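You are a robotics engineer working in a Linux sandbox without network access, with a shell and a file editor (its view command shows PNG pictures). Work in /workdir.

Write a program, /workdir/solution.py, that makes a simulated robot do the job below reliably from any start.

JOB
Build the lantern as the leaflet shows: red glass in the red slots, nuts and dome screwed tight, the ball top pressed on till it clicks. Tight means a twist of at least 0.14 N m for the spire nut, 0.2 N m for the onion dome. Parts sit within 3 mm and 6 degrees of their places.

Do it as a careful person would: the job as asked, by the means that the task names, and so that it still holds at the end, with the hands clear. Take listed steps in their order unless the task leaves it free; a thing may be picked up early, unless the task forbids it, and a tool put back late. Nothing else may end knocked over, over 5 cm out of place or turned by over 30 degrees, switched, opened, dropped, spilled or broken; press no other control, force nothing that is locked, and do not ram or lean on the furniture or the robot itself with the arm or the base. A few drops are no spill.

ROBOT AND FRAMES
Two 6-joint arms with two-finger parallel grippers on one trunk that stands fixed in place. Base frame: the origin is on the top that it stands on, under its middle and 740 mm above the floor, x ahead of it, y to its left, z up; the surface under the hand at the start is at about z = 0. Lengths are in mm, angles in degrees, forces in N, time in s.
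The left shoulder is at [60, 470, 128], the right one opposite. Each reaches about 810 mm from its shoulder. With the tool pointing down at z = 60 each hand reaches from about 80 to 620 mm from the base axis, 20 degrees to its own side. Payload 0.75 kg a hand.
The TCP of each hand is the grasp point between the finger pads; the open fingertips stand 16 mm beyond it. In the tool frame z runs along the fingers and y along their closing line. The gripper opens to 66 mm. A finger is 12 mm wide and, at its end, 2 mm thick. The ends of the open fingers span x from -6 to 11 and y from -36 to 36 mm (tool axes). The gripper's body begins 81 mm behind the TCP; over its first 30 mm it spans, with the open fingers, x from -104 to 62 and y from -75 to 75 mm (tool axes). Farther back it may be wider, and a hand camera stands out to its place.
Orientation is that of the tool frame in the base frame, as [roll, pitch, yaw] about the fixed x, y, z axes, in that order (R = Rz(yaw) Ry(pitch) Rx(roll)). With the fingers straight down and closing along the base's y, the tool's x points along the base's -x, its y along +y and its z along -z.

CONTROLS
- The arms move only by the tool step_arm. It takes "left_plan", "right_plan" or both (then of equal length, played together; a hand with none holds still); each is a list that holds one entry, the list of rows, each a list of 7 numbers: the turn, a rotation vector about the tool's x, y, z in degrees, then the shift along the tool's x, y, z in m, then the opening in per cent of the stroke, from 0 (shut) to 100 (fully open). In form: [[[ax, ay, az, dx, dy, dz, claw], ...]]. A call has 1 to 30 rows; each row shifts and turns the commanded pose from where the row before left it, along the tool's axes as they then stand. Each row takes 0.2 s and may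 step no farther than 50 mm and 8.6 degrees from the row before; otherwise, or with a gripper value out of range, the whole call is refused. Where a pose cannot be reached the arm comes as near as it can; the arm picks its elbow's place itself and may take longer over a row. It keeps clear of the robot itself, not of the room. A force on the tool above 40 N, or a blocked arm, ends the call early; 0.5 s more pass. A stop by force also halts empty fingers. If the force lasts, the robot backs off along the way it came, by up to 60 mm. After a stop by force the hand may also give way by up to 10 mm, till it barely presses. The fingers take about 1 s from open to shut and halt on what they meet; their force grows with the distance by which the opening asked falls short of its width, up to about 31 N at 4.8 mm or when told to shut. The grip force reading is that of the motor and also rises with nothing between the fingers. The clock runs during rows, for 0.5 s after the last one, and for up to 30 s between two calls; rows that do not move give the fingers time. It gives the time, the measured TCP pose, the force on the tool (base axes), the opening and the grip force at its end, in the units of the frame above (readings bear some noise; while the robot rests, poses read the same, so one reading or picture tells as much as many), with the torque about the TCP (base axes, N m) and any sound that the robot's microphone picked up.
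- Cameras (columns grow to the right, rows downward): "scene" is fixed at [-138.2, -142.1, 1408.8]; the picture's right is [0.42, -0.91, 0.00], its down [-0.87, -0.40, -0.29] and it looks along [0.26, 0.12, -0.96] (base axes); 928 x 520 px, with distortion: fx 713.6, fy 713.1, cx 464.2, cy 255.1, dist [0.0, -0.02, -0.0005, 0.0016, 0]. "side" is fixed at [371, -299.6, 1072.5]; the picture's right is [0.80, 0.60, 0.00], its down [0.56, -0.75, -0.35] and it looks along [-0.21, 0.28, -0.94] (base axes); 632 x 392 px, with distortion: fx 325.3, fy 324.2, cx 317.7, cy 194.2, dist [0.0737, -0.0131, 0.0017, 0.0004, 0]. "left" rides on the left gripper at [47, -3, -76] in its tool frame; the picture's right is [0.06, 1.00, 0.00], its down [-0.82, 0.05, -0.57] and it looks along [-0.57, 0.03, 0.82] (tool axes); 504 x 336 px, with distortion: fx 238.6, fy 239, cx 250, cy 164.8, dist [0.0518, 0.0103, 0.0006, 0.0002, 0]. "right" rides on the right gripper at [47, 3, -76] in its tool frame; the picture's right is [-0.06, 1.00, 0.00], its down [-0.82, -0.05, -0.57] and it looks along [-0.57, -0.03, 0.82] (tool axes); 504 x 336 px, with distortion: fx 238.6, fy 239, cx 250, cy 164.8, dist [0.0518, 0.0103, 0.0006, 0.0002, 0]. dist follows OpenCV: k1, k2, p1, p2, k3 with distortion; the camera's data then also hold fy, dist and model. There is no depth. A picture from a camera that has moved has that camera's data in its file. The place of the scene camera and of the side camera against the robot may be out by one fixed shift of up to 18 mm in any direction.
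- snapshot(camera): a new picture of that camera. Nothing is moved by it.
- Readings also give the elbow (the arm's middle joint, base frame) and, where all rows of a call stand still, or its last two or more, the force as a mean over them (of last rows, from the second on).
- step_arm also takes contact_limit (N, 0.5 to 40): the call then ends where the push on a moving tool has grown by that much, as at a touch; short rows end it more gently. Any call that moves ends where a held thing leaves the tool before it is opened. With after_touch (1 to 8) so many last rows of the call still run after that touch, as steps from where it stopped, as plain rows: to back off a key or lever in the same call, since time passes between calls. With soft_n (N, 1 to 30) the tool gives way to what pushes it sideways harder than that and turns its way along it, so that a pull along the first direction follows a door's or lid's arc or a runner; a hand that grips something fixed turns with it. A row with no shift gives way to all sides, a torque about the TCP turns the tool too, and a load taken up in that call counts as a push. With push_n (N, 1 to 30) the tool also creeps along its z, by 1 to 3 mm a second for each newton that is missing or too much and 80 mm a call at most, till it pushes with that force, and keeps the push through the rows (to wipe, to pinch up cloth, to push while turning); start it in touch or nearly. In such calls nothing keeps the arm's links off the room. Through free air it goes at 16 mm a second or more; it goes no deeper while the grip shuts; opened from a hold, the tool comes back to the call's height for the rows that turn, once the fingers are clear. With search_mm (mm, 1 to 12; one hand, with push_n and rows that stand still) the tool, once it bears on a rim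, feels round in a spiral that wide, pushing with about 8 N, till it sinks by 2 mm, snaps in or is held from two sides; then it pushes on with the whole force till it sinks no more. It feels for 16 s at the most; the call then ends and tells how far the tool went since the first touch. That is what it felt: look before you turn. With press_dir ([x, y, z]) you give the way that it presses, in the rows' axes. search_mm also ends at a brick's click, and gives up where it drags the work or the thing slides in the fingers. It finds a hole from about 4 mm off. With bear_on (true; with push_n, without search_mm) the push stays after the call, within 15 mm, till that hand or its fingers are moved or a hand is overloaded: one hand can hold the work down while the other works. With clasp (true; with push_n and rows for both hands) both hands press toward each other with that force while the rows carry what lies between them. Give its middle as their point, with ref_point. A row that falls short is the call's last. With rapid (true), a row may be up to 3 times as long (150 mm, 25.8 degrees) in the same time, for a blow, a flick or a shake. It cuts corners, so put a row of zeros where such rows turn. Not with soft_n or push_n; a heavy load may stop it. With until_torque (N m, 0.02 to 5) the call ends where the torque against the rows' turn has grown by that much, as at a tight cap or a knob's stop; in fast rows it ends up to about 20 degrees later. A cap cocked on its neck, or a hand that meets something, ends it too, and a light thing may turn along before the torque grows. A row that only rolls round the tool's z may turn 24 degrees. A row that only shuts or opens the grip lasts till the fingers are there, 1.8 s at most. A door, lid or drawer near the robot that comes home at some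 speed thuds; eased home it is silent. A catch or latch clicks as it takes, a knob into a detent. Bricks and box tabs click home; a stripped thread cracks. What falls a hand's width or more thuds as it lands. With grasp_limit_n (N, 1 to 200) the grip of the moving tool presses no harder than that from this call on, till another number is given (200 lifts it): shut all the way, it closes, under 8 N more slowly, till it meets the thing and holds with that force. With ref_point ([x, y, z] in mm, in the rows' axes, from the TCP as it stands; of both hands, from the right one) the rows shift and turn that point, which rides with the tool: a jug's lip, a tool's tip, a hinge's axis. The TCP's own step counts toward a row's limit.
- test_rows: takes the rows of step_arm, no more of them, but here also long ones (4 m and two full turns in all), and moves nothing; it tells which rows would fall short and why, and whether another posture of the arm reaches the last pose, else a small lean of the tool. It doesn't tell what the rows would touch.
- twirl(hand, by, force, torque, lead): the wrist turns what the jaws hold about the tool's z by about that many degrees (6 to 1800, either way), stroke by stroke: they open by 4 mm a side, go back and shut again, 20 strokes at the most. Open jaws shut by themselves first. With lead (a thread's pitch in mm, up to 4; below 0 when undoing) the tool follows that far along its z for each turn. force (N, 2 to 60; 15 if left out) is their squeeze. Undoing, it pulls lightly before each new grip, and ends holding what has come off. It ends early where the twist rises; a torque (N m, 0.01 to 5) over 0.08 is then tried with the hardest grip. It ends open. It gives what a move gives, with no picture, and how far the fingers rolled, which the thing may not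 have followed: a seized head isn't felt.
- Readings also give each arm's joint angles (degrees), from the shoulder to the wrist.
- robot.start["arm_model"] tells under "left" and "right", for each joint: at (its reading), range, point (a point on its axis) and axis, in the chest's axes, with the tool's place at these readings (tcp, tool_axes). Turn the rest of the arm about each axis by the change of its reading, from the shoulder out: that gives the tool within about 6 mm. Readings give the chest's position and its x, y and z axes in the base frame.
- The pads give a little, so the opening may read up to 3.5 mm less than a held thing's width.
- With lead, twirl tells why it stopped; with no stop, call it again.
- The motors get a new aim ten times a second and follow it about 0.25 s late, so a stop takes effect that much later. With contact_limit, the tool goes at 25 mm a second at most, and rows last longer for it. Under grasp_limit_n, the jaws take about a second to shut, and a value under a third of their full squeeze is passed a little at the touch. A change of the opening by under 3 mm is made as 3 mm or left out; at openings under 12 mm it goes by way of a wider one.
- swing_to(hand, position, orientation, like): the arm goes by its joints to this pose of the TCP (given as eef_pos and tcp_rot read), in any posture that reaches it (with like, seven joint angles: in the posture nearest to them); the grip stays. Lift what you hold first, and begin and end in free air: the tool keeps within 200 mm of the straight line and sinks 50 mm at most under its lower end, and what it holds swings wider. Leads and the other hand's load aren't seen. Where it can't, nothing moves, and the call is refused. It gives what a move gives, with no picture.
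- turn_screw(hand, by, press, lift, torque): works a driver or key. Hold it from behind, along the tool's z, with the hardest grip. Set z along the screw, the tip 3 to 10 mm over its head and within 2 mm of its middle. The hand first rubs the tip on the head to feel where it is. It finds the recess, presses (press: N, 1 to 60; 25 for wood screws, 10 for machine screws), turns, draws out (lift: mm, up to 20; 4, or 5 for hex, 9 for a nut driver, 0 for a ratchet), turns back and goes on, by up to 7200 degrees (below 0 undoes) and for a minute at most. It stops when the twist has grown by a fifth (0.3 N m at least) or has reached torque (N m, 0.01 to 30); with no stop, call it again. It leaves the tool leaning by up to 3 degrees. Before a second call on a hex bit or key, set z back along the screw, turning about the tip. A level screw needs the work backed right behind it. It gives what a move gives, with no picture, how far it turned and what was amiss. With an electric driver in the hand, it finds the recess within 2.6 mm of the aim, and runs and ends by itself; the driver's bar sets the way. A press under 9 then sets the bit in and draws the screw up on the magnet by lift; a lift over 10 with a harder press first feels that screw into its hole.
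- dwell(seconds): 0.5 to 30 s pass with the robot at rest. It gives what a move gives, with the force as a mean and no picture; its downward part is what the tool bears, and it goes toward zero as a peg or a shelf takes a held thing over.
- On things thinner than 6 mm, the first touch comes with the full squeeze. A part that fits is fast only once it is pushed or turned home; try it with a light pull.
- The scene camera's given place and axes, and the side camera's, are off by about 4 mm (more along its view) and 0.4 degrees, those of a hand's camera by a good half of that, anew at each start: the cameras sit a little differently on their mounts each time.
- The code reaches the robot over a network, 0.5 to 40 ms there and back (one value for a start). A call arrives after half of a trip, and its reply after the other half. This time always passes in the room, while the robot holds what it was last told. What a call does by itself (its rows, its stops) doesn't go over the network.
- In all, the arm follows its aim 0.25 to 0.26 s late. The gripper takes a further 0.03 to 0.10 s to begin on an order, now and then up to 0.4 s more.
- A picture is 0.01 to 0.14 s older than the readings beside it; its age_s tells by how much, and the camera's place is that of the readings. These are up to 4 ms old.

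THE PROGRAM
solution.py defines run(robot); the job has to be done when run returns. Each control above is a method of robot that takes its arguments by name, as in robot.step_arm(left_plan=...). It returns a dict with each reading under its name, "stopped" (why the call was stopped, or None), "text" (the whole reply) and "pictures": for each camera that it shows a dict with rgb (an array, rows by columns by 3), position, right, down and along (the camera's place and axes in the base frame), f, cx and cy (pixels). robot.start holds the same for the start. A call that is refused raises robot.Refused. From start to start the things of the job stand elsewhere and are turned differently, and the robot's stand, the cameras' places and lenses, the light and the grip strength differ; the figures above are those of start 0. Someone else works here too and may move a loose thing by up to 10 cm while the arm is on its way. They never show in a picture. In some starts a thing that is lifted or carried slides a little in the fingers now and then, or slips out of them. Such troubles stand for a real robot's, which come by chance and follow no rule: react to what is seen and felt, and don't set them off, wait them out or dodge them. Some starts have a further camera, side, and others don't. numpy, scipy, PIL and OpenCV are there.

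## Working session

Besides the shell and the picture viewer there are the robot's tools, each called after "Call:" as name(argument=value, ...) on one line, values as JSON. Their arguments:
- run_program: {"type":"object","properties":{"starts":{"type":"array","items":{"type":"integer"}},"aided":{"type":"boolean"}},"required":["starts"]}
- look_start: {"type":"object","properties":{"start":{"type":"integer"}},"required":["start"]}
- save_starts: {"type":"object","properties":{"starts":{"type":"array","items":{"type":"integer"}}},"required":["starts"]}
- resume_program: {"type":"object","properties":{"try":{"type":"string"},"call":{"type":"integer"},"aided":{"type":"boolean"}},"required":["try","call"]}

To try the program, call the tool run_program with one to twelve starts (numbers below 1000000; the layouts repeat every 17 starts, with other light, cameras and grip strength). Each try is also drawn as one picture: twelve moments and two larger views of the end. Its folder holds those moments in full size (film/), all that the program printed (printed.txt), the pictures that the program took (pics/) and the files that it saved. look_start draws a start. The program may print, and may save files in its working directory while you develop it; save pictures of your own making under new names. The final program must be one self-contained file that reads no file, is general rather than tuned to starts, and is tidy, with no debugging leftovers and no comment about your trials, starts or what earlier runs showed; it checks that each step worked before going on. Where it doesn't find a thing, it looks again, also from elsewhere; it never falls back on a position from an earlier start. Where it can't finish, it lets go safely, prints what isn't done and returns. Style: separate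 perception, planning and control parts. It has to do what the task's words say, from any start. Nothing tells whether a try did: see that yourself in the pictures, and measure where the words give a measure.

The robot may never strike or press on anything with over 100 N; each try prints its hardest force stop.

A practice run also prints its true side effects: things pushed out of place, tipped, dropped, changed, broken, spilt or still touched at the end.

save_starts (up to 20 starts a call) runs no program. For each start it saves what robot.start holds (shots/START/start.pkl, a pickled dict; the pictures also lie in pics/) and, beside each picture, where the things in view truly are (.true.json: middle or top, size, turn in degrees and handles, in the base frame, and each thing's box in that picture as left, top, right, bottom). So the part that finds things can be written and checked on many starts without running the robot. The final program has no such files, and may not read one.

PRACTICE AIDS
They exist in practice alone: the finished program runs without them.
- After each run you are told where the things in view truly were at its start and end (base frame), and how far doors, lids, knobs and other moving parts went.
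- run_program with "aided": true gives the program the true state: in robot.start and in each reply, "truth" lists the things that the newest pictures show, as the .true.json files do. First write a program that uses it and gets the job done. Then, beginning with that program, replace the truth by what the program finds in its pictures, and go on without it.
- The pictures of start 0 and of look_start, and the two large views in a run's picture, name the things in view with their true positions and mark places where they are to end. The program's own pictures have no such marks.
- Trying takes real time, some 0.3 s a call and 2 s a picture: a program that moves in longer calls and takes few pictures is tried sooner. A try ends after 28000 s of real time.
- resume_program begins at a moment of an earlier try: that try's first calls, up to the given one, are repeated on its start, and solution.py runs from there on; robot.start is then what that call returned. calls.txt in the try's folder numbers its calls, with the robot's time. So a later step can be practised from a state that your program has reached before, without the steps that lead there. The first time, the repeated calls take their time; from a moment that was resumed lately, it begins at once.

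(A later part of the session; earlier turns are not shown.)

```bash
cd /workdir; cat src/i_handling.py src/j_fastening.py
```

```text
# ======================================================================================
# Skills: handling
# ======================================================================================

class Missing(Failure):
    """A thing is not where it was believed to be."""

    def __init__(self, thing, where):
        super().__init__(f"the {thing.kind.name} is not {where}")
        self.thing = thing


class Handler:
    """Takes parts and fits them, checking each stage."""

    def __init__(self, lookout):
        self.lookout, self.world = lookout, lookout.world
        self.watcher, self.watched_from = None, []

    def arm_of(self, hand):
        return next(arm for arm in self.lookout.arms if arm.hand is hand)

    def observe_host(self, view, host, without=()):
        """Measures the rack or the lantern that a part stands on or is to go on."""
        for root in [thing for thing in self.world.things if thing.parent is None and thing in lineage(host)]:
            moves = [level_spread(self.world.pose(root), shift, yaw, 0, 0) for shift, yaw in ((0.15, 0.08), (3, 3))]
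            tops = [t for t in self.world.present(without) if t.kind in (ROOF, DOME) and root in lineage(t)]
            for top in tops:
                self.world.loosen(top, (0.1, 0.1, 0, 0, 0, 0.05))
            matches = [self.lookout.observe(view, thing, *moves, mover=root) for thing in [root, *tops]]
            if root.kind is BASE and max(matches) < 0.35 and any(self.world.shows(view, t) for t in [root, *tops]):
                raise Missing(root, "where it was")

    def observe_loose(self, view, part):
        """Measures a part that is about to be taken."""
        self.observe_host(view, part.parent)
        T = self.world.pose(part)
        spreads = [level_spread(T, 0.7, 1.0, 0.1, 0.3)]
        if not isinstance(part.parent, Thing):
            spreads.append(level_spread(T, 5, 5, 3, 3) if part.parent else level_spread(T, 5, 12, 0.1, 0.3))
        if not self.lookout.observe(view, part, *spreads):
            raise Missing(part, "where it was")

    @staticmethod
    def grip_spread(part, sigmas):
        """The covariance of a held part that may shift and turn about the grip, with sigmas in the tool's axes.

        The pads leave a flat part less freedom than a round one, and the roof can turn between them.
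        """
        freedom = {PANEL: (1, 1, 1, 0.3, 0.6, 1), ROOF: (1, 1, 1, 1, 1, 6)}.get(part.kind, 1)
        about = adjoint(pose((0, 0, part.grip.height), part.rest[:3, :3].T))
        return about @ np.diag(np.square(np.multiply(sigmas, freedom))) @ about.T

    def attach(self, part, hand):
        """Notes a part as held: the fingers have centred it and lined it up."""
        T = self.world.relative(part, hand)
        grip_point, z, y = carry(T, (0, 0, part.grip.height)), unit(T[:3, 2] * (1, 0, 1)), np.array([0, 1.0, 0])
        lined_up = pose(grip_point * (1, 0, 1), np.array([np.cross(y, z), y, z]).T)
        yaw = heading(T[:3, 0] @ lined_up[:3, :3])
        T = lined_up @ planar(0, 0, yaw - wrap(yaw, 90) * (part.kind is PANEL), -part.grip.height)
        self.world.put(part, hand, T, np.zeros(6))
        self.world.loosen(part, self.grip_spread(part, (0.7, 0.3, 0.7, 0.5, 1.0, 0.3)))

    @staticmethod
    def holds(arm, grip):
        return arm.opening == 0 and max(grip.width - 4, 0.3) < arm.hand.width < grip.width + 3

    def check_width(self, arm, part):
        if not self.holds(arm, part.grip):
            raise Missing(part, f"in the {arm.side} hand")

    def take(self, arm, part, move):
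        """Takes a part from where it rests, or from the other hand."""
        way = part.place.way(self.world) if part.place else [-35 * DOWN]
        pad = carry(inverse(move.hold), (0, 0, move.grip.height))
        arm.sounds = ""
        arm.travel(lifted(self.world.pose(part) @ move.hold, HOVER), move.grip.opening)
        self.observe_loose(arm.view(), part)
        arm.settle(self.world.pose(part) @ move.hold, pad, (18, 8))
        self.observe_loose(arm.view(), part)
        if not arm.settle(self.world.pose(part) @ move.hold, pad, (4, 0.5), (1.0, 1.2, 2.0)):
            raise Failure(f"the {arm.side} hand doesn't get down to the {part.kind.name}")
        if carry(self.world.pose(part), (0, 0, move.grip.height))[2] < 4:
            arm.lower(lifted(self.world.pose(part) @ move.hold, -3), pad)
        width = arm.grip(0)
        trace("gripped", part.kind.name, width, arm.reply[arm.side + "_grip_force"], arm.reply[arm.side + "_force"])
        if not self.holds(arm, move.grip):
            raise Missing(part, f"between the {arm.side} fingers")
        giver, old_grip, part.grip = part.parent, part.grip, move.grip
        self.attach(part, arm.hand)
        if isinstance(giver, Hand):
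            self.withdraw(self.arm_of(giver), old_grip)
            self.lookout.use(arm)
        else:
            arm.shift(way)
        trace("lifted", arm.hand.width, self.world.pose(part)[:3, 3])
        self.check_width(arm, part)

    def offer(self, arm, part, move):
        """Holds a part upright in the air, for the other hand to take."""
        arm.travel(move.seat @ move.hold)
        self.check_width(arm, part)
        self.lookout.observe(arm.view(), part, *self.slides(part))
        trace("offered", self.world.pose(part)[:3, 3], self.world.pose(part)[:3, 2], arm.hand.q)
        part.place = move.place

    @staticmethod
    def withdraw(arm, grip):
        arm.release(grip)
        arm.shift([-HOVER * arm.tool[:3, 2]])

    def slides(self, part):
        """The covariances of a small and of a big slide of a held part."""
        return [self.grip_spread(part, (0.4, 0.05, 0.7, 0.1, 1.2, 0.08)), self.grip_spread(part, (2.5, 0.1, 4, 0.3, 6, 0.4))]

    def check_held(self, arm, part, host):
        """Measures how a part sits in the fingers, and the host that it is to go on."""
        self.check_width(arm, part)
        slides = self.slides(part)
        if self.watcher:
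            view, afresh = self.watcher.view(), self.grip_spread(part, (0.4, 0.4, 0.4, 0.8, 0.8, 0))
            self.observe_host(view, host)
            if self.lookout.observe(view, part, *[slide + afresh for slide in slides]):
                slides = []
        view = arm.view()
        self.observe_host(view, host)
        seen = self.lookout.observe(view, part, *slides)
        trace("held", seen, arm.hand.width, self.world.x[part.index], "spread", self.world.spread(part, host))

    def watch(self, arm, part, place):
        """Has the other arm watch a part's entry, from a new side and across the way that the part can swing."""
        point, swing = carry(place.pose(self.world), (0, 0, place.entry + 8)), unit(np.cross(arm.tool[:3, 1], DOWN))
        unlike = [point + swing - DOWN, point - swing - DOWN, *self.watched_from]
        self.watcher = self.lookout.post_watcher(arm, point, place.entry + 25, unlike)
        if self.watcher:
            self.watched_from.append(self.world.pose(self.watcher.hand.camera)[:3, 3])
        trace("watcher", self.watcher and self.watched_from[-1] - point, swing)

    def tool_for(self, arm, part, move, shift=(0, 0, 0)):
        """The tool pose that puts a held part on its seat, and the part's foot in the tool frame."""
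        held = self.world.relative(part, arm.hand)
        return pose(shift) @ self.world.pose(move.place.host) @ move.seat @ inverse(held), held[:3, 3]

    def height_over(self, part, move):
        return (self.world.pose(part) - self.world.pose(move.place.host) @ move.seat)[2, 3]

    def align(self, arm, part, move, shift=(0, 0, 0)):
        """Holds a part just over the height where it starts to enter its place."""
        entry = move.place.entry
        arm.settle(*self.tool_for(arm, part, move, shift), [entry + 12])
        self.check_held(arm, part, move.place.host)
        arm.settle(*self.tool_for(arm, part, move, shift), (entry + 8.5, entry + 5.5, entry + 3),
                   (0.6, 2.5, 0.4 if part.kind is ROOF else 1.5))

    def sink(self, arm, part, move, height, shift=(0, 0, 0), speed=20.0):
        """Commands a held part down to a height over its seat and tells which it has reached."""
        T, foot = self.tool_for(arm, part, move, shift)
        arm.lower(lifted(T, height), foot, speed)
        self.check_width(arm, part)
        trace("sink", height, "reached", self.height_over(part, move), arm.error(lifted(T, height), foot), arm.reply[arm.side + "_force"])
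        return self.height_over(part, move)

    def bring(self, arm, part, move):
        """Carries a held part to its place and stops over it."""
        way = move.place.way(self.world)
        arm.travel(self.tool_for(arm, part, move, way[-1])[0], still=0)
        if len(way) > 1:
            arm.settle(*self.tool_for(arm, part, move, way[1]), (8, 4))
            self.check_held(arm, part, move.place.host)
            arm.settle(*self.tool_for(arm, part, move, way[1]), [2])

    def enter(self, arm, part, move, shift):
        """Lowers a held part onto its place; tells whether it went in rather than coming down on a rim."""
        entry, stop = move.place.entry, move.place.stop
        self.align(arm, part, move, shift)
        inside = max(entry - 4, 0.55 * entry + 0.45 * stop)
        height = self.sink(arm, part, move, entry - 6, shift)
        if inside < height < (entry - 1.5 if part.kind.is_long else np.inf):
            height = self.sink(arm, part, move, entry - 10, shift)
        return height < inside

    def slide_home(self, arm, part, move):
        """Lowers a guided part to its stop, rocking it where it binds; tells whether it got there.

        Long parts fit loosely and settle the last bit by their weight.
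        """
        stop, slack = move.place.stop, 0.4 * min(move.place.entry, 40) if part.kind.is_long else 1.5
        heights = np.arange(move.place.entry - 26, 4, -18)
        for radius in (1.5, 3.0):
            heights = heights[heights < self.height_over(part, move)]
            T, _ = self.tool_for(arm, part, move)
            if not len(heights) or arm.settle(T, np.zeros(3), heights):
                self.sink(arm, part, move, stop - (2 if part.kind.is_long else 4))
            if self.height_over(part, move) < stop + slack:
                return True
            middle = arm.command
            arm.play([pose(polar(radius, 60 * k)) @ middle for k in range(7)] + [middle])
            trace("rocked", radius, self.height_over(part, move))
        self.check_held(arm, part, move.place.host)
        return self.height_over(part, move) < stop + slack + 1

    def insert(self, arm, part, move):
        """Puts a held part into its place and keeps hold of it; where it doesn't go in, it is lifted and aimed anew."""
        place, self.watcher, self.watched_from = move.place, None, []
        self.bring(arm, part, move)
        if place.host is None:
            self.align(arm, part, move)
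            self.sink(arm, part, move, -2)
            return
        foot_unseen = abs(self.world.relative(part, arm.hand)[0, 3]) > 36
        for k, radius in enumerate((0, 0, 1.2, 1.2, 0, 1.8, 1.8, 2.4, 2.4)):
            if k % 3 == 1 or (k == 0 and foot_unseen):
                self.watch(arm, part, place)
            across = (-1) ** k * place.pose(self.world)[:3, 1] if part.kind is PANEL else polar(1, 137.5 * k)
            if self.enter(arm, part, move, radius * across) and self.slide_home(arm, part, move):
                return
            arm.rise(place.entry + 14 - self.height_over(part, move))
        raise Failure(f"the {part.kind.name} doesn't go into its place")

    def note_placed(self, part, move):
        place, rest = move.place, move.place.rest
        if is_upright(rest):
            rest = planar(*rest[:2, 3], heading(move.seat[:, 0]), rest[2, 3] + place.stop)
        self.world.put(part, place.host, rest, (1, 1, 1.5, 0.7, 0.7, 0.5) if place.host else level_spread(rest, 2.5, 8))
        part.place = place

    def let_go(self, arm, part):
        arm.release(part.grip)
        arm.rise(HOVER)

    def check_placed(self, arm, part):
        view = arm.view()
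        self.observe_host(view, part.parent, [part])
        seen = self.lookout.observe(view, part)
        trace("placed", part.kind.name, seen, self.world.x[part.index])
        if not seen:
            raise Missing(part, "where it was put")

# ======================================================================================
# Skills: fastening
# ======================================================================================

STROKE = 165.0


class Thread:
    """How a part is screwed on.

    stride: the turn between two checks of the twist near the seat. step: the turn between them when tightening.
    tight: the twist reading, in N m, that counts as tight, with a margin. plenty: the one at which tightening ends.
    aside: how far off the tool's axis the part is taken for tightening, as it creeps along the pads.
    """

    def __init__(self, stride, step, tight, plenty, aside):
        self.stride, self.step, self.tight, self.plenty, self.aside = stride, step, tight, plenty, aside


THREADS = {NUT: Thread(46, 8, 0.165, 0.24, 2.8), DOME: Thread(18, 4, 0.27, 0.33, 2.0)}


class Fastener:
    """Screws and presses parts home that sit at the start of their threads or pegs."""

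    def __init__(self, handler):
        self.handler, self.lookout, self.world = handler, handler.lookout, handler.world

    def measure(self, arm, part):
        """The height of a part over its seat."""
        view = arm.view()
        self.handler.observe_host(view, part.parent, [part])
        if not self.lookout.observe(view, part, np.diag([0.1, 0.1, 1.0, 0.1, 0.1, 0]) ** 2):
            raise Missing(part, "on the lantern")
        return (self.world.pose(part) - part.place.pose(self.world))[2, 3]

    def over(self, arm, part):
        """The upright tool pose that grips a part with the wrist turned as it is."""
        x, y, z = self.world.pose(part)[:3, 3]
        return planar(x, y, heading(-arm.tool[:, 0]), z) @ part.grip.pose()

    def regrip(self, arm, part, roll, aside=0.3):
        """Lets go, turns the wrist back and takes the part anew, with its axis this far off the tool's."""
        arm.release(part.grip)
        arm.roll(roll)
        height = self.measure(arm, part)
        arm.settle(self.over(arm, part) @ pose((-aside, 0, 0)), np.array([0, 0, 10.0]), [0.5], (1.0, 2.0, 3.0))
        arm.grip(0)
        self.handler.check_width(arm, part)
        trace("regrip", height, self.world.relative(part, arm.hand)[:3, 3])
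        return height

    def run_down(self, arm, stride):
        """One stroke; tells whether it ended at a rising twist."""
        twists = []
        for angle in np.arange(STROKE, arm.hand.q[5] + 5, -stride)[::-1]:
            arm.roll(angle)
            twists.append(arm.twist)
            if arm.twist > 0.12:
                break
        trace("run", np.array(twists), arm.hand.width)
        return max(twists, default=0) > 0.12

    def tighten(self, arm, thread):
        """Turns on in small steps, till the twist is plenty or the pads slip; tells the twist that was reached."""
        twists, axis = [], pose((thread.aside, 0, 0))
        arm.relax()
        arm.play(arm.led([arm.goal]))
        while len(twists) * thread.step < 64 and sum(twist > thread.plenty for twist in twists) < 2:
            arm.play([arm.command @ axis @ turn(2, thread.step) @ inverse(axis)])
            twists.append(arm.twist)
        trace("tighten", np.array(twists), arm.hand.width)
        return np.mean(sorted(twists)[-3:])

    def screw(self, arm, part):
        thread, tries = THREADS[part.kind], 0
        self.run_down(arm, thread.stride)
        for _ in range(16):
            height = self.regrip(arm, part, -STROKE)
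            if self.run_down(arm, 165 if part.kind is NUT and height > 1.5 else thread.stride):
                self.regrip(arm, part, -30.0, thread.aside)
                if self.tighten(arm, thread) > thread.tight:
                    return
                tries += 1
                if tries == 4:
                    break
        raise Failure(f"the {part.kind.name} doesn't get tight")

    @staticmethod
    def push_till_click(arm, forces):
        for force in [*forces, None]:
            if "snap" in arm.sounds or "click" in arm.sounds:
                return True
            if force:
                arm.push(force)
                trace("push", force, arm.sounds, arm.hand.width)
        return False

    def press(self, arm, part):
        """Presses the ball till it clicks: held at first, then with the fingertips on its top."""
        if self.push_till_click(arm, (13, 16)):
            return
        self.handler.let_go(arm, part)
        self.measure(arm, part)
        arm.grip(12.5)
        arm.settle(self.over(arm, part), np.array([0, 0, FINGERTIP]), (28, 22, 17.5), (0.8, 2.0, 3.0))
        clicked = self.push_till_click(arm, (16, 20, 25))
        arm.rise(10)
        if not clicked:
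            raise Failure(f"the {part.kind.name} doesn't click")

    def fasten(self, arm, part, move):
        self.lookout.use(arm)
        if not self.handler.holds(arm, part.grip):
            arm.travel(lifted(self.world.pose(part) @ move.hold, HOVER), part.grip.opening)
            self.regrip(arm, part, arm.hand.q[5])
        (self.press if part.kind is BALL else self.screw)(arm, part)
        self.handler.let_go(arm, part)
```

```bash
cd /workdir; cat src/z_job.py; cat dev/lib.py dev/trace.py dev/drop.py dev/mkresume.py dev/state.py dev/build.py
```

```text
# ======================================================================================
# The job
# ======================================================================================

class Job:
    """The steps of the leaflet, and what to do when one of them goes wrong."""

    TRIES = 12

    def __init__(self, robot):
        self.lookout = Lookout(robot)
        self.world = self.lookout.world
        self.handler = Handler(self.lookout)
        self.fastener = Fastener(self.handler)
        self.base, self.leaflet = self.world.add(BASE), self.world.add(LEAFLET)
        self.racks = [self.world.add(COLUMN_RACK), self.world.add(PANEL_RACK)]
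        for rack, kind, yaw, entry, sigmas in zip(self.racks, (COLUMN, PANEL), (0, 60), (PEG, 10),
                                                  ((1, 1, 0.2, 0.5, 0.5, 0), (1, 0.5, 0.3, 2.5, 0.3, 1))):
            for k in range(6):
                part = self.world.add(kind)
                self.world.put(part, rack, rack_place(k, yaw), sigmas)
                part.place = Place(rack, part.rest, entry)
        for kind in (ROOF, SOCKET, CANDLE, DOME, BALL, NUT, NUT, NUT):
            self.world.add(kind)
        self.red_slots, self.red_panels = [], []

    def parts(self, kind):
        return [thing for thing in self.world.things if thing.kind is kind]

    def survey(self):
        """Calibrates the hands on the base, finds everything and tells the colours."""
        lookout, world = self.lookout, self.world
        views, close = lookout.find_first(self.base, self.leaflet)
        world.far_wall, world.right_wall = table_edges(world, views)
        self.red_slots = red_slots(world, close, self.base)
        lookout.find(lookout.discover(views + close))
        self.red_panels = red_panels(world, views + close, self.parts(PANEL))
        trace_survey(self)

    def steps(self):
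        """The leaflet's steps: like parts, and the places that they go to."""
        base, (roof,), (dome,) = self.base, self.parts(ROOF), self.parts(DOME)
        rods = [Place(base, rod_place(k, PLATE_TOP), (SHORT_ROD if k % 2 else LONG_ROD) - PLATE_TOP) for k in range(6)]
        slots = [Place(base, slot_place(k), SLOT_TOP - PLATE_TOP, polar(12, 60 * k + 30)) for k in range(6)]
        return [
            (self.parts(SOCKET), [Place(base, planar(0, 0, 0, PLATE_TOP), 6)]),
            (self.parts(CANDLE), [Place(base, planar(0, 0, 0, PLATE_TOP + 11), 17)]),
            (self.parts(COLUMN), rods),
            (self.red_panels, [slots[k] for k in self.red_slots]),
            ([p for p in self.parts(PANEL) if p not in self.red_panels], [slots[k] for k in range(6) if k not in self.red_slots]),
            ([roof], [Place(base, planar(0, 0, 0, COLUMN_TOP), LONG_ROD - COLUMN_TOP)]),
            (self.parts(NUT), [Place(base, rod_place(k, ROOF_TOP), LONG_ROD - ROOF_TOP, stop=5.2) for k in (0, 2, 4)]),
            ([dome], [Place(roof, planar(0, 0, 0, DOME_SEAT), NECK_TOP - DOME_SEAT, stop=2.3)]),
            (self.parts(BALL), [Place(dome, planar(0, 0, 0, SHOULDER), SPIKE_TOP - SHOULDER, stop=1.3)]),
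        ]

    def build(self):
        steps = self.steps()
        nuts, rods = next(step for step in steps if step[0][0].kind is NUT)
        for parts, places in steps:
            if parts[0].kind is COLUMN:
                self.stand_up([nut for nut in nuts if np.linalg.norm(self.world.relative(nut, self.base)[:2, 3]) < 150], rods[0])
            if parts[0].kind is ROOF:
                self.stand_up(nuts, rods[0])
            self.fit_all(parts, places)

    def stand_up(self, nuts, goal):
        """Stands nuts up before the lantern takes the room for it; those that can't be reached yet have to wait."""
        for nut in nuts:
            try:
                self.work_on(nut, goal, [], lambda: not nut.lost and is_upright(self.world.pose(nut)))
            except NoRoute as failure:
                print(failure)

    def fit_all(self, parts, places):
        """Fits like parts to like places, first those that are far from the nearer arm; the others serve as stations."""
        def distance(T, hand):
            return np.linalg.norm(T[:3, 3] - hand.kinematics.shoulder)

        near, far = sorted(self.world.hands.values(), key=lambda hand: sum(distance(self.world.pose(p), hand) for p in parts))
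        free = [place for place in places if not any(part.fitted and part.place.same_as(place) for part in parts)]
        free.sort(key=lambda place: -distance(place.pose(self.world), near))
        while free:
            loose = sorted((part for part in parts if not part.fitted), key=lambda part: distance(self.world.pose(part), far))
            held = [part for part in loose if isinstance(part.parent, Hand)]
            for goal, part in itertools.product(free, held or loose):
                try:
                    self.work_on(part, goal, [place for place in free if place is not goal], lambda: part.fitted)
                except NoRoute as failure:
                    print(failure)
                    if part.place not in free:
                        continue
                    part.fitted = True
                free.remove(part.place)
                trace_done(self, part)
                break
            else:
                raise DeadEnd(f"no {parts[0].kind.name} can be brought to its place")

    def plan(self, part, goal, others):
        if part.kind.is_long:
            choices = [[place for place in others if all(thing.place is not place for thing in self.world.things)]]
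        else:
            spots = free_spots(self.world, part, goal, 16)
            choices = [spots[:6], spots[6:]]
        move = next(filter(None, (plan_route(self.world, part, goal, stations) for stations in choices)), None)
        if move is None and part.kind.is_long and part.parent is None:
            self.world.put(part, None, end_over_end(part.kind, self.world.pose(part)), (1, 1, 1, 1, 1, 1))
            move = plan_route(self.world, part, goal, choices[0])
            if move is None:
                self.world.put(part, None, end_over_end(part.kind, self.world.pose(part)), (1, 1, 1, 1, 1, 1))
        if move is None:
            raise NoRoute(f"no arm can bring this {part.kind.name} to that place")
        trace("move", part.kind.name, move.hand.side, move.cost, "tilt", np.arctan2(np.hypot(*move.hold[:2, 2]), -move.hold[2, 2]) / RAD, "grip", move.grip.height, move.grip.width, move.grip.beyond, "direct", move.place is goal, (self.world.pose(move.place.host) @ move.seat)[:3, 3])
        return move

    def work_on(self, part, goal, others, done):
        """Moves a part on towards its goal till done() holds, recovering from what goes wrong."""
        move, source, trouble = None, part.place, None
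        for _ in range(self.TRIES):
            try:
                if trouble:
                    self.recover(part, move, source, trouble)
                trouble = None
                if done():
                    return
                if part.place is not goal and (part.place or not isinstance(part.parent, Hand)):
                    move, source = self.plan(part, goal, others), part.place
                self.carry_out(part, move, goal)
            except Failure as failure:
                print(f"Trouble: {failure}.")
                trace_trouble(self, part, failure)
                trouble = failure
        raise DeadEnd(f"the {part.kind.name} can't be fitted")

    def carry_out(self, part, move, goal):
        """Does what is left to do of a move."""
        handler = self.handler
        arm = self.lookout.use(handler.arm_of(move.hand))
        if part.place is not move.place:
            if part.parent is not arm.hand:
                handler.take(arm, part, move)
            if move.place.holder:
                handler.offer(arm, part, move)
                return
            handler.insert(arm, part, move)
            handler.note_placed(part, move)
            if not move.place.stop:
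                handler.let_go(arm, part)
                handler.check_placed(arm, part)
        if move.place.stop:
            self.fastener.fasten(arm, part, move)
        part.fitted = move.place is goal

    def recover(self, part, move, source, failure):
        """Draws the hand back and finds out where things are; a part may have stayed on or fallen onto one of its places."""
        arm, foot = self.handler.arm_of(move.hand), self.world.pose(part)[:3, 3]
        missing = failure.thing if isinstance(failure, Missing) else None
        in_hand = isinstance(part.parent, Hand)
        held = in_hand and self.handler.holds(self.handler.arm_of(part.parent), part.grip)
        near = [place for place in (move.place, source)
                if place and place.host and np.hypot(*(place.pose(self.world)[:2, 3] - foot[:2])) < 25]
        if arm.opening == 0 and not (held and part.parent is arm.hand):
            arm.release(move.grip)
        arm.rise(max([HOVER] + [place.pose(self.world)[2, 3] + place.entry + 25 - foot[2] for place in near if held]))
        if not held and (in_hand or missing is part):
            self.find_part(part, near)
        elif missing not in (None, part) and not self.lookout.confirm(missing):
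            self.lookout.find([self.world.lose(missing)])
        self.lookout.find()

    def find_part(self, part, places):
        """Looks for a part on some places, whose rack may have been moved, and then on the table."""
        world, lookout, last = self.world, self.lookout, self.world.pose(part)
        for place in places:
            world.lose(part)
            root = next(thing for thing in lineage(place.host) if thing.parent is None)
            moved = root is not self.base and not lookout.confirm(root)
            views = None if moved else lookout.views_of(part.kind.shape, place.pose(world))
            world.put(part, place.host, lifted(place.rest, place.stop / 2), (1, 1, 2, 1, 1, 0.5))
            if moved:
                lookout.find([world.lose(root)])
            if lookout.confirm(part, views):
                part.place = place
                return
        world.put(part, None, last, np.zeros(6))
        lookout.find([world.lose(part)])

    def clear_hands(self):
        """Sets down whatever is still held, and parks the arms."""
        for arm in self.lookout.arms:
            for part in self.world.children(arm.hand):
                spot = free_spots(self.world, part, Place(None, self.world.pose(part)), 1)[0]
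                move = Move(0, arm.hand, part.grip, None, spot, spot.rest @ turn(2, heading(self.world.pose(part)[:, 0])))
                try:
                    self.handler.insert(self.lookout.use(arm), part, move)
                except Failure as failure:
                    print(f"Trouble: {failure}.")
                self.handler.note_placed(part, move)
            if arm.opening == 0:
                arm.release(PANEL.grip)
                arm.rise(HOVER)
        for arm in self.lookout.arms:
            self.lookout.park(arm)

    def undone(self):
        return [thing.kind.name for thing in self.world.things if thing.kind.grip and not thing.fitted]


def run(robot):
    job = Job(robot)
    for stage in ((job.survey, job.build), (job.clear_hands,)):
        try:
            for step in stage:
                step()
        except (Failure, DeadEnd, robot.Refused) as failure:
            print(f"Stopped: {failure}.")
    print("Not fitted: " + ", ".join(job.undone()) if job.undone() else "The lantern is built.")
import glob,os,pickle,json,time,sys
def trace(*a): print(*a)
def trace_fit(*a): pass
def trace_hunt(W,t,*a): print("hunted",*a)
for f in sorted(glob.glob('/workdir/src/[a-y]_*.py')): exec(compile(open(f).read(),f,'exec'))
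from mont import mont
np.set_printoptions(linewidth=200,suppress=True,precision=2)
def campose(d):
    u,_,v=np.linalg.svd(np.array([d['right'],d['down'],d['along']]).T); return pose(d['position'],u@v)
def loadpic(f):
    d=json.load(open(f[:-4]+'.json')); d['rgb']=cv2.imread(f)[...,::-1].copy(); return d
def draw(pic,items,s=2,crop=None,others=[],gamma=1,sp=3):
    im=cv2.resize((255*(pic.rgb[...,::-1]/255)**gamma).astype(np.uint8),None,fx=s,fy=s,interpolation=cv2.INTER_CUBIC)
    for i,(sh,T) in enumerate(items):
        o=Outline(pic,sh,T,others+items[:i]+items[i+1:],sp)
        for p,t in zip(o.pixels,o.on_table): cv2.circle(im,tuple(((p+.5)*s*16-8).astype(int)),10 if s<4 else 16,(0,255,0) if t else (255,0,255),-1,cv2.LINE_AA,4)
    if crop is not None:
        x0,y0,x1,y1=[max(0,int(c*s)) for c in crop]; im=im[y0:y1,x0:x1]
    return im
def tune(make,x0,views,steps,rounds=3,cov=np.diag([2,2,2,.7,.7,.7])**2):
    """views: list of [pic,T,others]; coordinate search on sharp edge score."""
    x=dict(x0)
    def score(x,update=False):
        sh=make(**x); t=0
        for v in views:
            f=refine(v[0],sh,v[1],cov if len(v)<4 else v[3],v[2],np.zeros(6))
            if f is None: continue
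            t+=f.match
            if update: v[1]=f.T
        return t/len(views)
    for r in range(rounds):
        score(x,True)
        for k,st in steps.items():
            st=st/(1.4**r); ds=np.array([-1,0,1.])*st; sc=[score({**x,k:x[k]+d}) for d in ds]
            a,b,_=np.polyfit(ds,sc,2); x[k]=round(x[k]+(np.clip(-b/2/a,-st,st) if a<0 else ds[np.argmax(sc)]),2)
        print({k:float(v) for k,v in x.items()},round(score(x,True),3),flush=True)
    return x
def mkview(W,e):
    h=W.hands[e['h']]; h.read(e['o']); return View(h,e['pic'])
def calib(s,run='004'):
    st=pickle.load(open(f'/workdir/shots/{s}/start.pkl','rb')); W=World(st)
    L=pickle.load(open(f'/workdir/runs/{run}_start{s}/log.pkl','rb'))
    t=[t for t in json.load(open(f'/workdir/shots/{s}/pics/000_scene.true.json'))['things'] if 'base' in t['name']][0]
    B=W.add(BASE); W.put(B,None,planar(*t['centre'][:2],t['yaw']+60),[3,3,.5,0.05,0.05,2]); V=[]
    for e in L:
        if e['kind']=='pic' and e['h'] in W.hands:
            v=mkview(W,e); V.append(v)
            if e['tag']=='base':
                f=W.fit(v,B); W.absorb(v,B,f); v.cost=f.cost
    return W,V
def load_run(run):
    """World with calibrated errors and all views of a try."""
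    s=int(run.split('start')[1]); D=f'/workdir/runs/{run}'
    st=pickle.load(open(f'/workdir/shots/{s%17}/start.pkl','rb'))
    for h in('left','right'): st['pictures'][h]=loadpic(f'{D}/pics/000_{h}.png')
    W=World(st); base=W.add(BASE); x,P,rest=pickle.load(open(D+'/w.pkl','rb')); n=len(W.x); W.x=x[:n].copy(); W.P=P[:n,:n].copy(); base.rest=rest; base.lost=False
    V=[]
    for f in sorted(glob.glob(D+'/pics/*.png')):
        h=f[:-4].split('_')[-1]
        if h in W.hands and '/000_' not in f: v=View(W.hands[h],loadpic(f)); v.width=66; v.n=f.split('/')[-1][:3]; V.append(v)
    return W,base,V
def topview(a): return np.ascontiguousarray((np.clip(a,0,1)*255).astype(np.uint8).transpose(1,0,*range(2,a.ndim))[::-1,::-1])
def joint_log(run,state=None):
    """per hand: list of (n, t, q_cmd rows, q_read, width, options)"""
    s=int(run.split('start')[1].split('_')[0]); st=pickle.load(open(f'/workdir/shots/{s%17}/start.pkl','rb')); W=World(st)
    L=pickle.load(open(f'/workdir/runs/{run}/log.pkl','rb')); out={'left':[],'right':[]}; cmd={}
    if state: cmd=dict(zip(('left','right'),[a[0] for a in pickle.load(open('/workdir/runs/'+state,'rb'))['arms']]))
    for n,name,k,o in L:
        for h,H in W.hands.items():
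            if name=='swing_to' and k['hand']==h: cmd[h]=pose(k['position'],Rotation.from_euler('xyz',k['orientation'],degrees=True).as_matrix())
            if name=='step_arm' and h+'_plan' in k and h in cmd:
                qs=[H.kinematics.joints(cmd[h])]
                for r in k[h+'_plan'][0]:
                    cmd[h]=cmd[h]@from_twist(np.r_[np.array(r[3:6])*1000,r[:3]]); qs.append(H.kinematics.joints(cmd[h]))
                H.read(o)
                if not o['stopped'] and all(q is not None for q in qs): out[h].append((n,o['t'],np.array(qs),H.q.copy(),H.width,o))
    return out,W
_T={'n':0}
exec(open('/workdir/dev/state.py').read())
def load_views(W,run,ns=None):
    D=f'/workdir/runs/{run}'; V={}; hands=list(W.hands.values())
    log={n:o for n,_,_,o in pickle.load(open(D+'/log.pkl','rb'))}
    calls=[int(l.split()[0]) for l in open(D+'/calls.txt') if 'snapshot' in l]
    files=sorted([f for f in glob.glob(D+'/pics/*.png') if '/000_' not in f],key=lambda f:int(f.split('/')[-1].split('_')[0]))
    keep=[(h.q,h.width) for h in hands]
    for n,f in list(zip(calls[::-1],files[::-1]))[::-1]:
        h=f[:-4].split('_')[-1]
        if h in W.hands and (ns is None or n in ns):
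            for H in hands: H.read(log[max(k for k in log if k<=n)])
            v=View(hands,W.hands[h],loadpic(f)); v.n=n; V[n]=v
    for h,(q,w) in zip(hands,keep): h.q,h.width=q,w
    return V
def crop_at(W,v,t,r=28,s=7,shape=None,T=None,dots=True):
    T=W.relative(t,v.hand.camera,v) if T is None else T; sh=shape or t.kind.shape; c=v.picture.project(carry(T,sh.centre)[None])[0]
    return draw(v.picture,[(sh,T)] if dots else [],s,(c[0]-r,c[1]-r,c[0]+r,c[1]+r),gamma=.8)


# ---- development tracing ----
import pickle, time as _time
np.set_printoptions(linewidth=220,suppress=True,precision=2)
_T={'t':0,'n':0,'pic':0,'robot':None,'log':[],'views':[]}
def _fmt(a):
    if isinstance(a,(float,np.floating)): return f'{a:.2f}'
    return str(a).replace('np.float64','').replace('np.float32','')
cv2.setNumThreads(1)
_F=open('trace.txt','w'); _print=print
def trace(*a): _print(f"[{_T['n']} {_T['t']:.0f}s]",*map(_fmt,a),file=_F,flush=True)
def print(*a): trace('PRINT',*a)
def _draw(world,view,items,name):
    pic=view.picture; s=2
    im=cv2.resize(cv2.LUT(np.ascontiguousarray(pic.rgb[...,::-1]),(255*(np.arange(256)/255)**.8).astype(np.uint8)),None,fx=s,fy=s)
    for sh,T,others,col in items:
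        for p in Outline(pic,sh,T,others).pixels: cv2.circle(im,tuple(((p+.5)*s*16-8).astype(int)),10,col,-1,cv2.LINE_AA,4)
    cv2.imwrite(name,im,[cv2.IMWRITE_JPEG_QUALITY,85])
def trace_fit(world,view,thing,fit,which=()):
    E=world.relative(thing,view.hand.camera,view); n=getattr(view,'n',0)
    if fit is None: trace('fit',n,thing.kind.name,None)
    else: trace('fit',n,thing.kind.name,'match',fit.match,'n',fit.count,'cost',fit.cost,'d',to_twist(inverse(E)@fit.T),*(['LOOSE'] if which and not which[0] else []))
    o=world.in_view(view,[thing])
    _draw(world,view,[(thing.kind.shape,E,o,(255,0,255))]+([(thing.kind.shape,fit.T,o,(0,255,0))] if fit else []),f"f{n:04d}_{thing.kind.name.replace(' ','_')}.jpg")
def _truth(kind,p):
    key={'socket':'socket','candle':'short candle','column':'lantern column','panel':' panel','roof':'roof','nut':'nut','dome':'onion','ball':'ball','base':'lantern base','column rack':'column board','panel rack':'panel rack','leaflet':'leaflet'}[kind.name]
    ts=[t for t in _T.get('truth',[]) if key in t['name']]
    if not ts: return ''
    t=min(ts,key=lambda t:np.linalg.norm(np.array(t['centre'])-p)); return f"TRUE {t['name']} {t['centre']} yaw {t['yaw']} tilt {t['tilt']} z {t['foot_top_z']}"
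def trace_survey(job):
    W=job.world
    for t in W.things:
        if t.parent is None: p=carry(W.pose(t),t.kind.shape.centre); trace('FOUND',t.kind.name,t.lost,p,heading(W.pose(t)[:,0]),W.pose(t)[2,2])
    for h in W.hands.values(): trace(h.side,W.x[h.index],W.x[h.camera.index])
    trace('walls',W.far_wall,W.right_wall,'reds',job.red_slots,[W.things.index(p) for p in job.red_panels]); save_state(job.lookout,'found')
def trace_done(job,part):
    W=job.world; p=carry(W.pose(part),part.kind.shape.centre); n=sum(t.fitted for t in W.things)
    trace('DONE',n,part.kind.name,p,_truth(part.kind,p)); save_state(job.lookout,f'done{n}')
def trace_hunt(W,thing,score,match,shares):
    T=W.pose(thing); p=carry(T,thing.kind.shape.centre)
    trace('HUNTED',thing.kind.name,score,'match',match,'shares',[s and round(float(s),2) for s in shares],p,'tilt',np.arccos(T[2,2])/RAD,'head',heading(T[:,2]),_truth(thing.kind,p))
def trace_trouble(job,part,failure):
    W=job.world; p=carry(W.pose(part),part.kind.shape.centre)
    import traceback; trace('TROUBLE',failure,p,[f.name for f in traceback.extract_tb(failure.__traceback__)][2:],_truth(part.kind,p)); save_state(job.lookout,f"trouble{_T['n']}")
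_jinit=Job.__init__
def _jinit2(self,robot): _jinit(self,robot); _T['job']=self
Job.__init__=_jinit2
_init=Lookout.__init__
def _init2(self,robot): _init(self,robot); _T['L']=self
Lookout.__init__=_init2
_travel=Arm.travel
def _travel2(self,T,*a,**k):
    try: return _travel(self,T,*a,**k)
    except Failure as e:
        save_state(_T['L'],f"noway{_T['n']}",T=T,side=self.side); raise
Arm.travel=_travel2
_view=Arm.view
def _view2(self):
    v=_view(self); v.n=_T['n']; _T['views'].append((v.n,self.side,[(v.joints[h],v.widths[h]) for h in self.world.hands.values()])); return v
Arm.view=_view2
class _Spy:
    def __init__(s,r): s._r=r; s.start=r.start; s.Refused=r.Refused
    def __getattr__(s,name):
        f=getattr(s._r,name)
        def g(**k):
            o=f(**k); _T['n']+=1; _T['t']=o.get('t',_T['t']); _T['last']=o
            if name!='snapshot': _T['log'].append((_T['n'],name,k,{a:b for a,b in o.items() if a not in('pictures','truth')}))
            if 'truth' in o: _T['truth']=o['truth']
            odd=[l for l in o['text'].split('\n') if l.split(':')[0] not in _KEYS and 'mean force' not in l and 'joints allow' not in l and 'stops so far' not in l] if name!='snapshot' else []
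            if odd: trace('REPLY',name,' | '.join(odd))
            return o
        return g
_KEYS={'t','chest position','chest axes'}|{h+'_'+k for h in('left','right') for k in('eef_pos','tcp_rot','force','wrist_torque','gripper_width','grip_force','joint angles','elbow')}
_run=run
def run(robot):
    t0=_time.time()
    try: _run(_Spy(robot))
    except Exception:
        import traceback; print(''.join(traceback.format_exc().splitlines(True)[-12:]))
    finally:
        if 'L' in _T: save_state(_T['L'],'end')
        pickle.dump(_T['log'],open('log.pkl','wb')); pickle.dump(_T['views'],open('views.pkl','wb')); import resource; trace('real',_time.time()-t0,'cpu',_time.process_time(),'MB',resource.getrusage(0).ru_maxrss//1024)
        L=open('trace.txt').read().split('\n'); _print('troubles',sum('TROUBLE' in l for l in L),'|',L[-4][:100],'|',L[-2])

# ---- development: deliberate drops ----
_DROP={'kinds':(COLUMN,PANEL),'p':1.0,'transit':0.35,'done':set(),'rng':None}
_insert=Handler.insert
def _insert2(self,arm,part,move):
    D=_DROP
    if D['rng'] is None: D['rng']=np.random.default_rng(int(abs(self.world.pose(self.world.things[0])[:2,3].sum())*7)+globals().get('_SEED',0))
    rng=D['rng']
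    if part.kind in D['kinds'] and part not in D['done'] and (move.place.host is not None):
        D['done'].add(part)
        if rng.random()<D['p']:
            W=self.world
            if rng.random()<D['transit']:
                sp=Space(W,arm.hand,arm.hand.width); g=sp.joints(self.tool_for(arm,part,move,move.place.way(W)[-1])[0])
                path=g is not None and sp.path(arm.kinematics.joints(arm.tool),g)
                if path:
                    qs=[a+(b-a)*s for a,b in zip(path,path[1:]) for s in np.linspace(0,1,12)[1:]]
                    far=[k for k,q in enumerate(qs) if np.linalg.norm((arm.kinematics.forward(q)-W.pose(W.things[0]))[:2,3])>140]
                    if far:
                        k=far[rng.integers(len(far))]; arm.follow([path[0]]+[path[i] for i in range(1,k//11+1)]+[qs[k]])
                how='transit'
            else:
                d=polar(rng.uniform(2,9),rng.uniform(0,360),-rng.uniform(2,10)); arm.shift([d]); how='lift'
            arm.grip(arm.hand.width+14); arm.rise(30); arm.grip(0); trace('DROPPED',part.kind.name,how,W.pose(part)[:3,3])
            self.check_width(arm,part)
    return _insert(self,arm,part,move)
Handler.insert=_insert2
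_work=Job.work_on
def _work2(self,part,goal,others,done):
    try: _work(self,part,goal,others,done)
    except NoRoute: save_state(self.lookout,f"noroute{_T['n']}"); raise
Job.work_on=_work2
"""python3 dev/mkresume.py RUN STATE [python statements for the hook]: builds solution.py to go on from a checkpoint."""
import sys,pickle,subprocess
run,st=sys.argv[1:3]; path=f'/workdir/runs/{run}/state_{st}.pkl'
open('/tmp/resume.py','w').write(f'''
{sys.argv[3] if len(sys.argv)>3 else ""}
def _run(robot):
    job=load_job(robot,{path!r}); _T['n']=0
    try:
        {sys.argv[4] if len(sys.argv)>4 else "job.build()"}
    except (Failure,DeadEnd) as e: print('Stopped:',e)
    job.clear_hands()
''')
subprocess.run(['python3','dev/build.py','src/z_job.py','dev/state.py','dev/trace.py','dev/drop.py','/tmp/resume.py']); print('call',pickle.load(open(path,'rb'))['n'])


def save_state(L,name,**extra):
    W=L.world; nodes=[None]+list(W.hands.values())+W.things
    d=dict(x=W.x,P=W.P,things=[(t.kind.name,nodes.index(t.parent),t.rest,t.lost) for t in W.things],places=[t.place and (t.place.rest,t.place.entry,t.place.aside,t.place.stop) for t in W.things],walls=(W.far_wall,W.right_wall),
           qs=[(h.q,h.width) for h in W.hands.values()],cams=[h.camera.rest for h in W.hands.values()],kin=[h.kinematics.__dict__ for h in W.hands.values()],arms=[(a.command,a.opening,a.trim) for a in L.arms],extra=extra,n=_T['n'],fitted=[t.fitted for t in W.things])
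    if 'job' in _T: d['reds']=(_T['job'].red_slots,[W.things.index(p) for p in _T['job'].red_panels])
    pickle.dump(d,open(f'state_{name}.pkl','wb')); trace('CHECKPOINT',name,'call',_T['n'])
def load_state(robot,path):
    d=pickle.load(open(path,'rb')); s=int(path.split('start')[1].split('/')[0].split('_')[0].split('.')[0])
    L=Lookout.__new__(Lookout); W=L.world=World(pickle.load(open(f'/workdir/shots/{s%17}/start.pkl','rb')))
    kinds={k.name:k for k in globals().values() if isinstance(k,Kind)}
    for t in d['things']: W.add(kinds[t[0]])
    nodes=[None]+list(W.hands.values())+W.things
    for t,(_,p,r,l) in zip(W.things,d['things']): t.parent,t.rest,t.lost=nodes[p],r,l
    for t,p in zip(W.things,d.get('places',[])): t.place=p and Place(t.parent,*p)
    for t,f in zip(W.things,d.get('fitted',[])): t.fitted=f
    W.x,W.P=d['x'],d['P']; W.far_wall,W.right_wall=d['walls']
    for h,c,k in zip(W.hands.values(),d['cams'],d['kin']):
        h.camera.rest=c; h.kinematics.__dict__.update(k)
        if robot and 'left_eef_pos' in robot.start: h.read(robot.start)
    if not robot:
        for h,(q,w) in zip(W.hands.values(),d.get('qs',[])): h.q,h.width=q,w
    if not robot: robot=type('R',(),{'start':{'left_eef_pos':0}})
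    L.arms=[Arm(robot,W,s) for s in('left','right')]
    for a,(c,o,t) in zip(L.arms,d['arms']): a.command,a.opening,a.trim=c,o,t
    if robot and 'left_eef_pos' not in robot.start: L.arms[0].note(robot.dwell(seconds=0.5))
    for a in L.arms: a.relax()
    _T['n']=d['n']; _T['L']=L
    return L,d['extra']
def load_job(robot,path):
    L,ex=load_state(robot,path); d=pickle.load(open(path,'rb')); W=L.world
    J=Job.__new__(Job); J.lookout,J.world=L,W; J.handler=Handler(L); J.fastener=Fastener(J.handler); J.base,J.leaflet=W.things[:2]; J.racks=W.things[2:4]
    J.red_slots,J.red_panels=d['reds'][0],[W.things[i] for i in d['reds'][1]]; _T['job']=J
    return J
import glob,sys
files=sorted(glob.glob('/workdir/src/[a-y]_*.py'))+[sys.argv[1] if len(sys.argv)>1 else '/workdir/src/z_job.py']
for extra in sys.argv[2:]: files.append(extra)
open('/workdir/solution.py','w').write('\n'.join(open(f).read().rstrip('\n')+'\n' for f in files))
```

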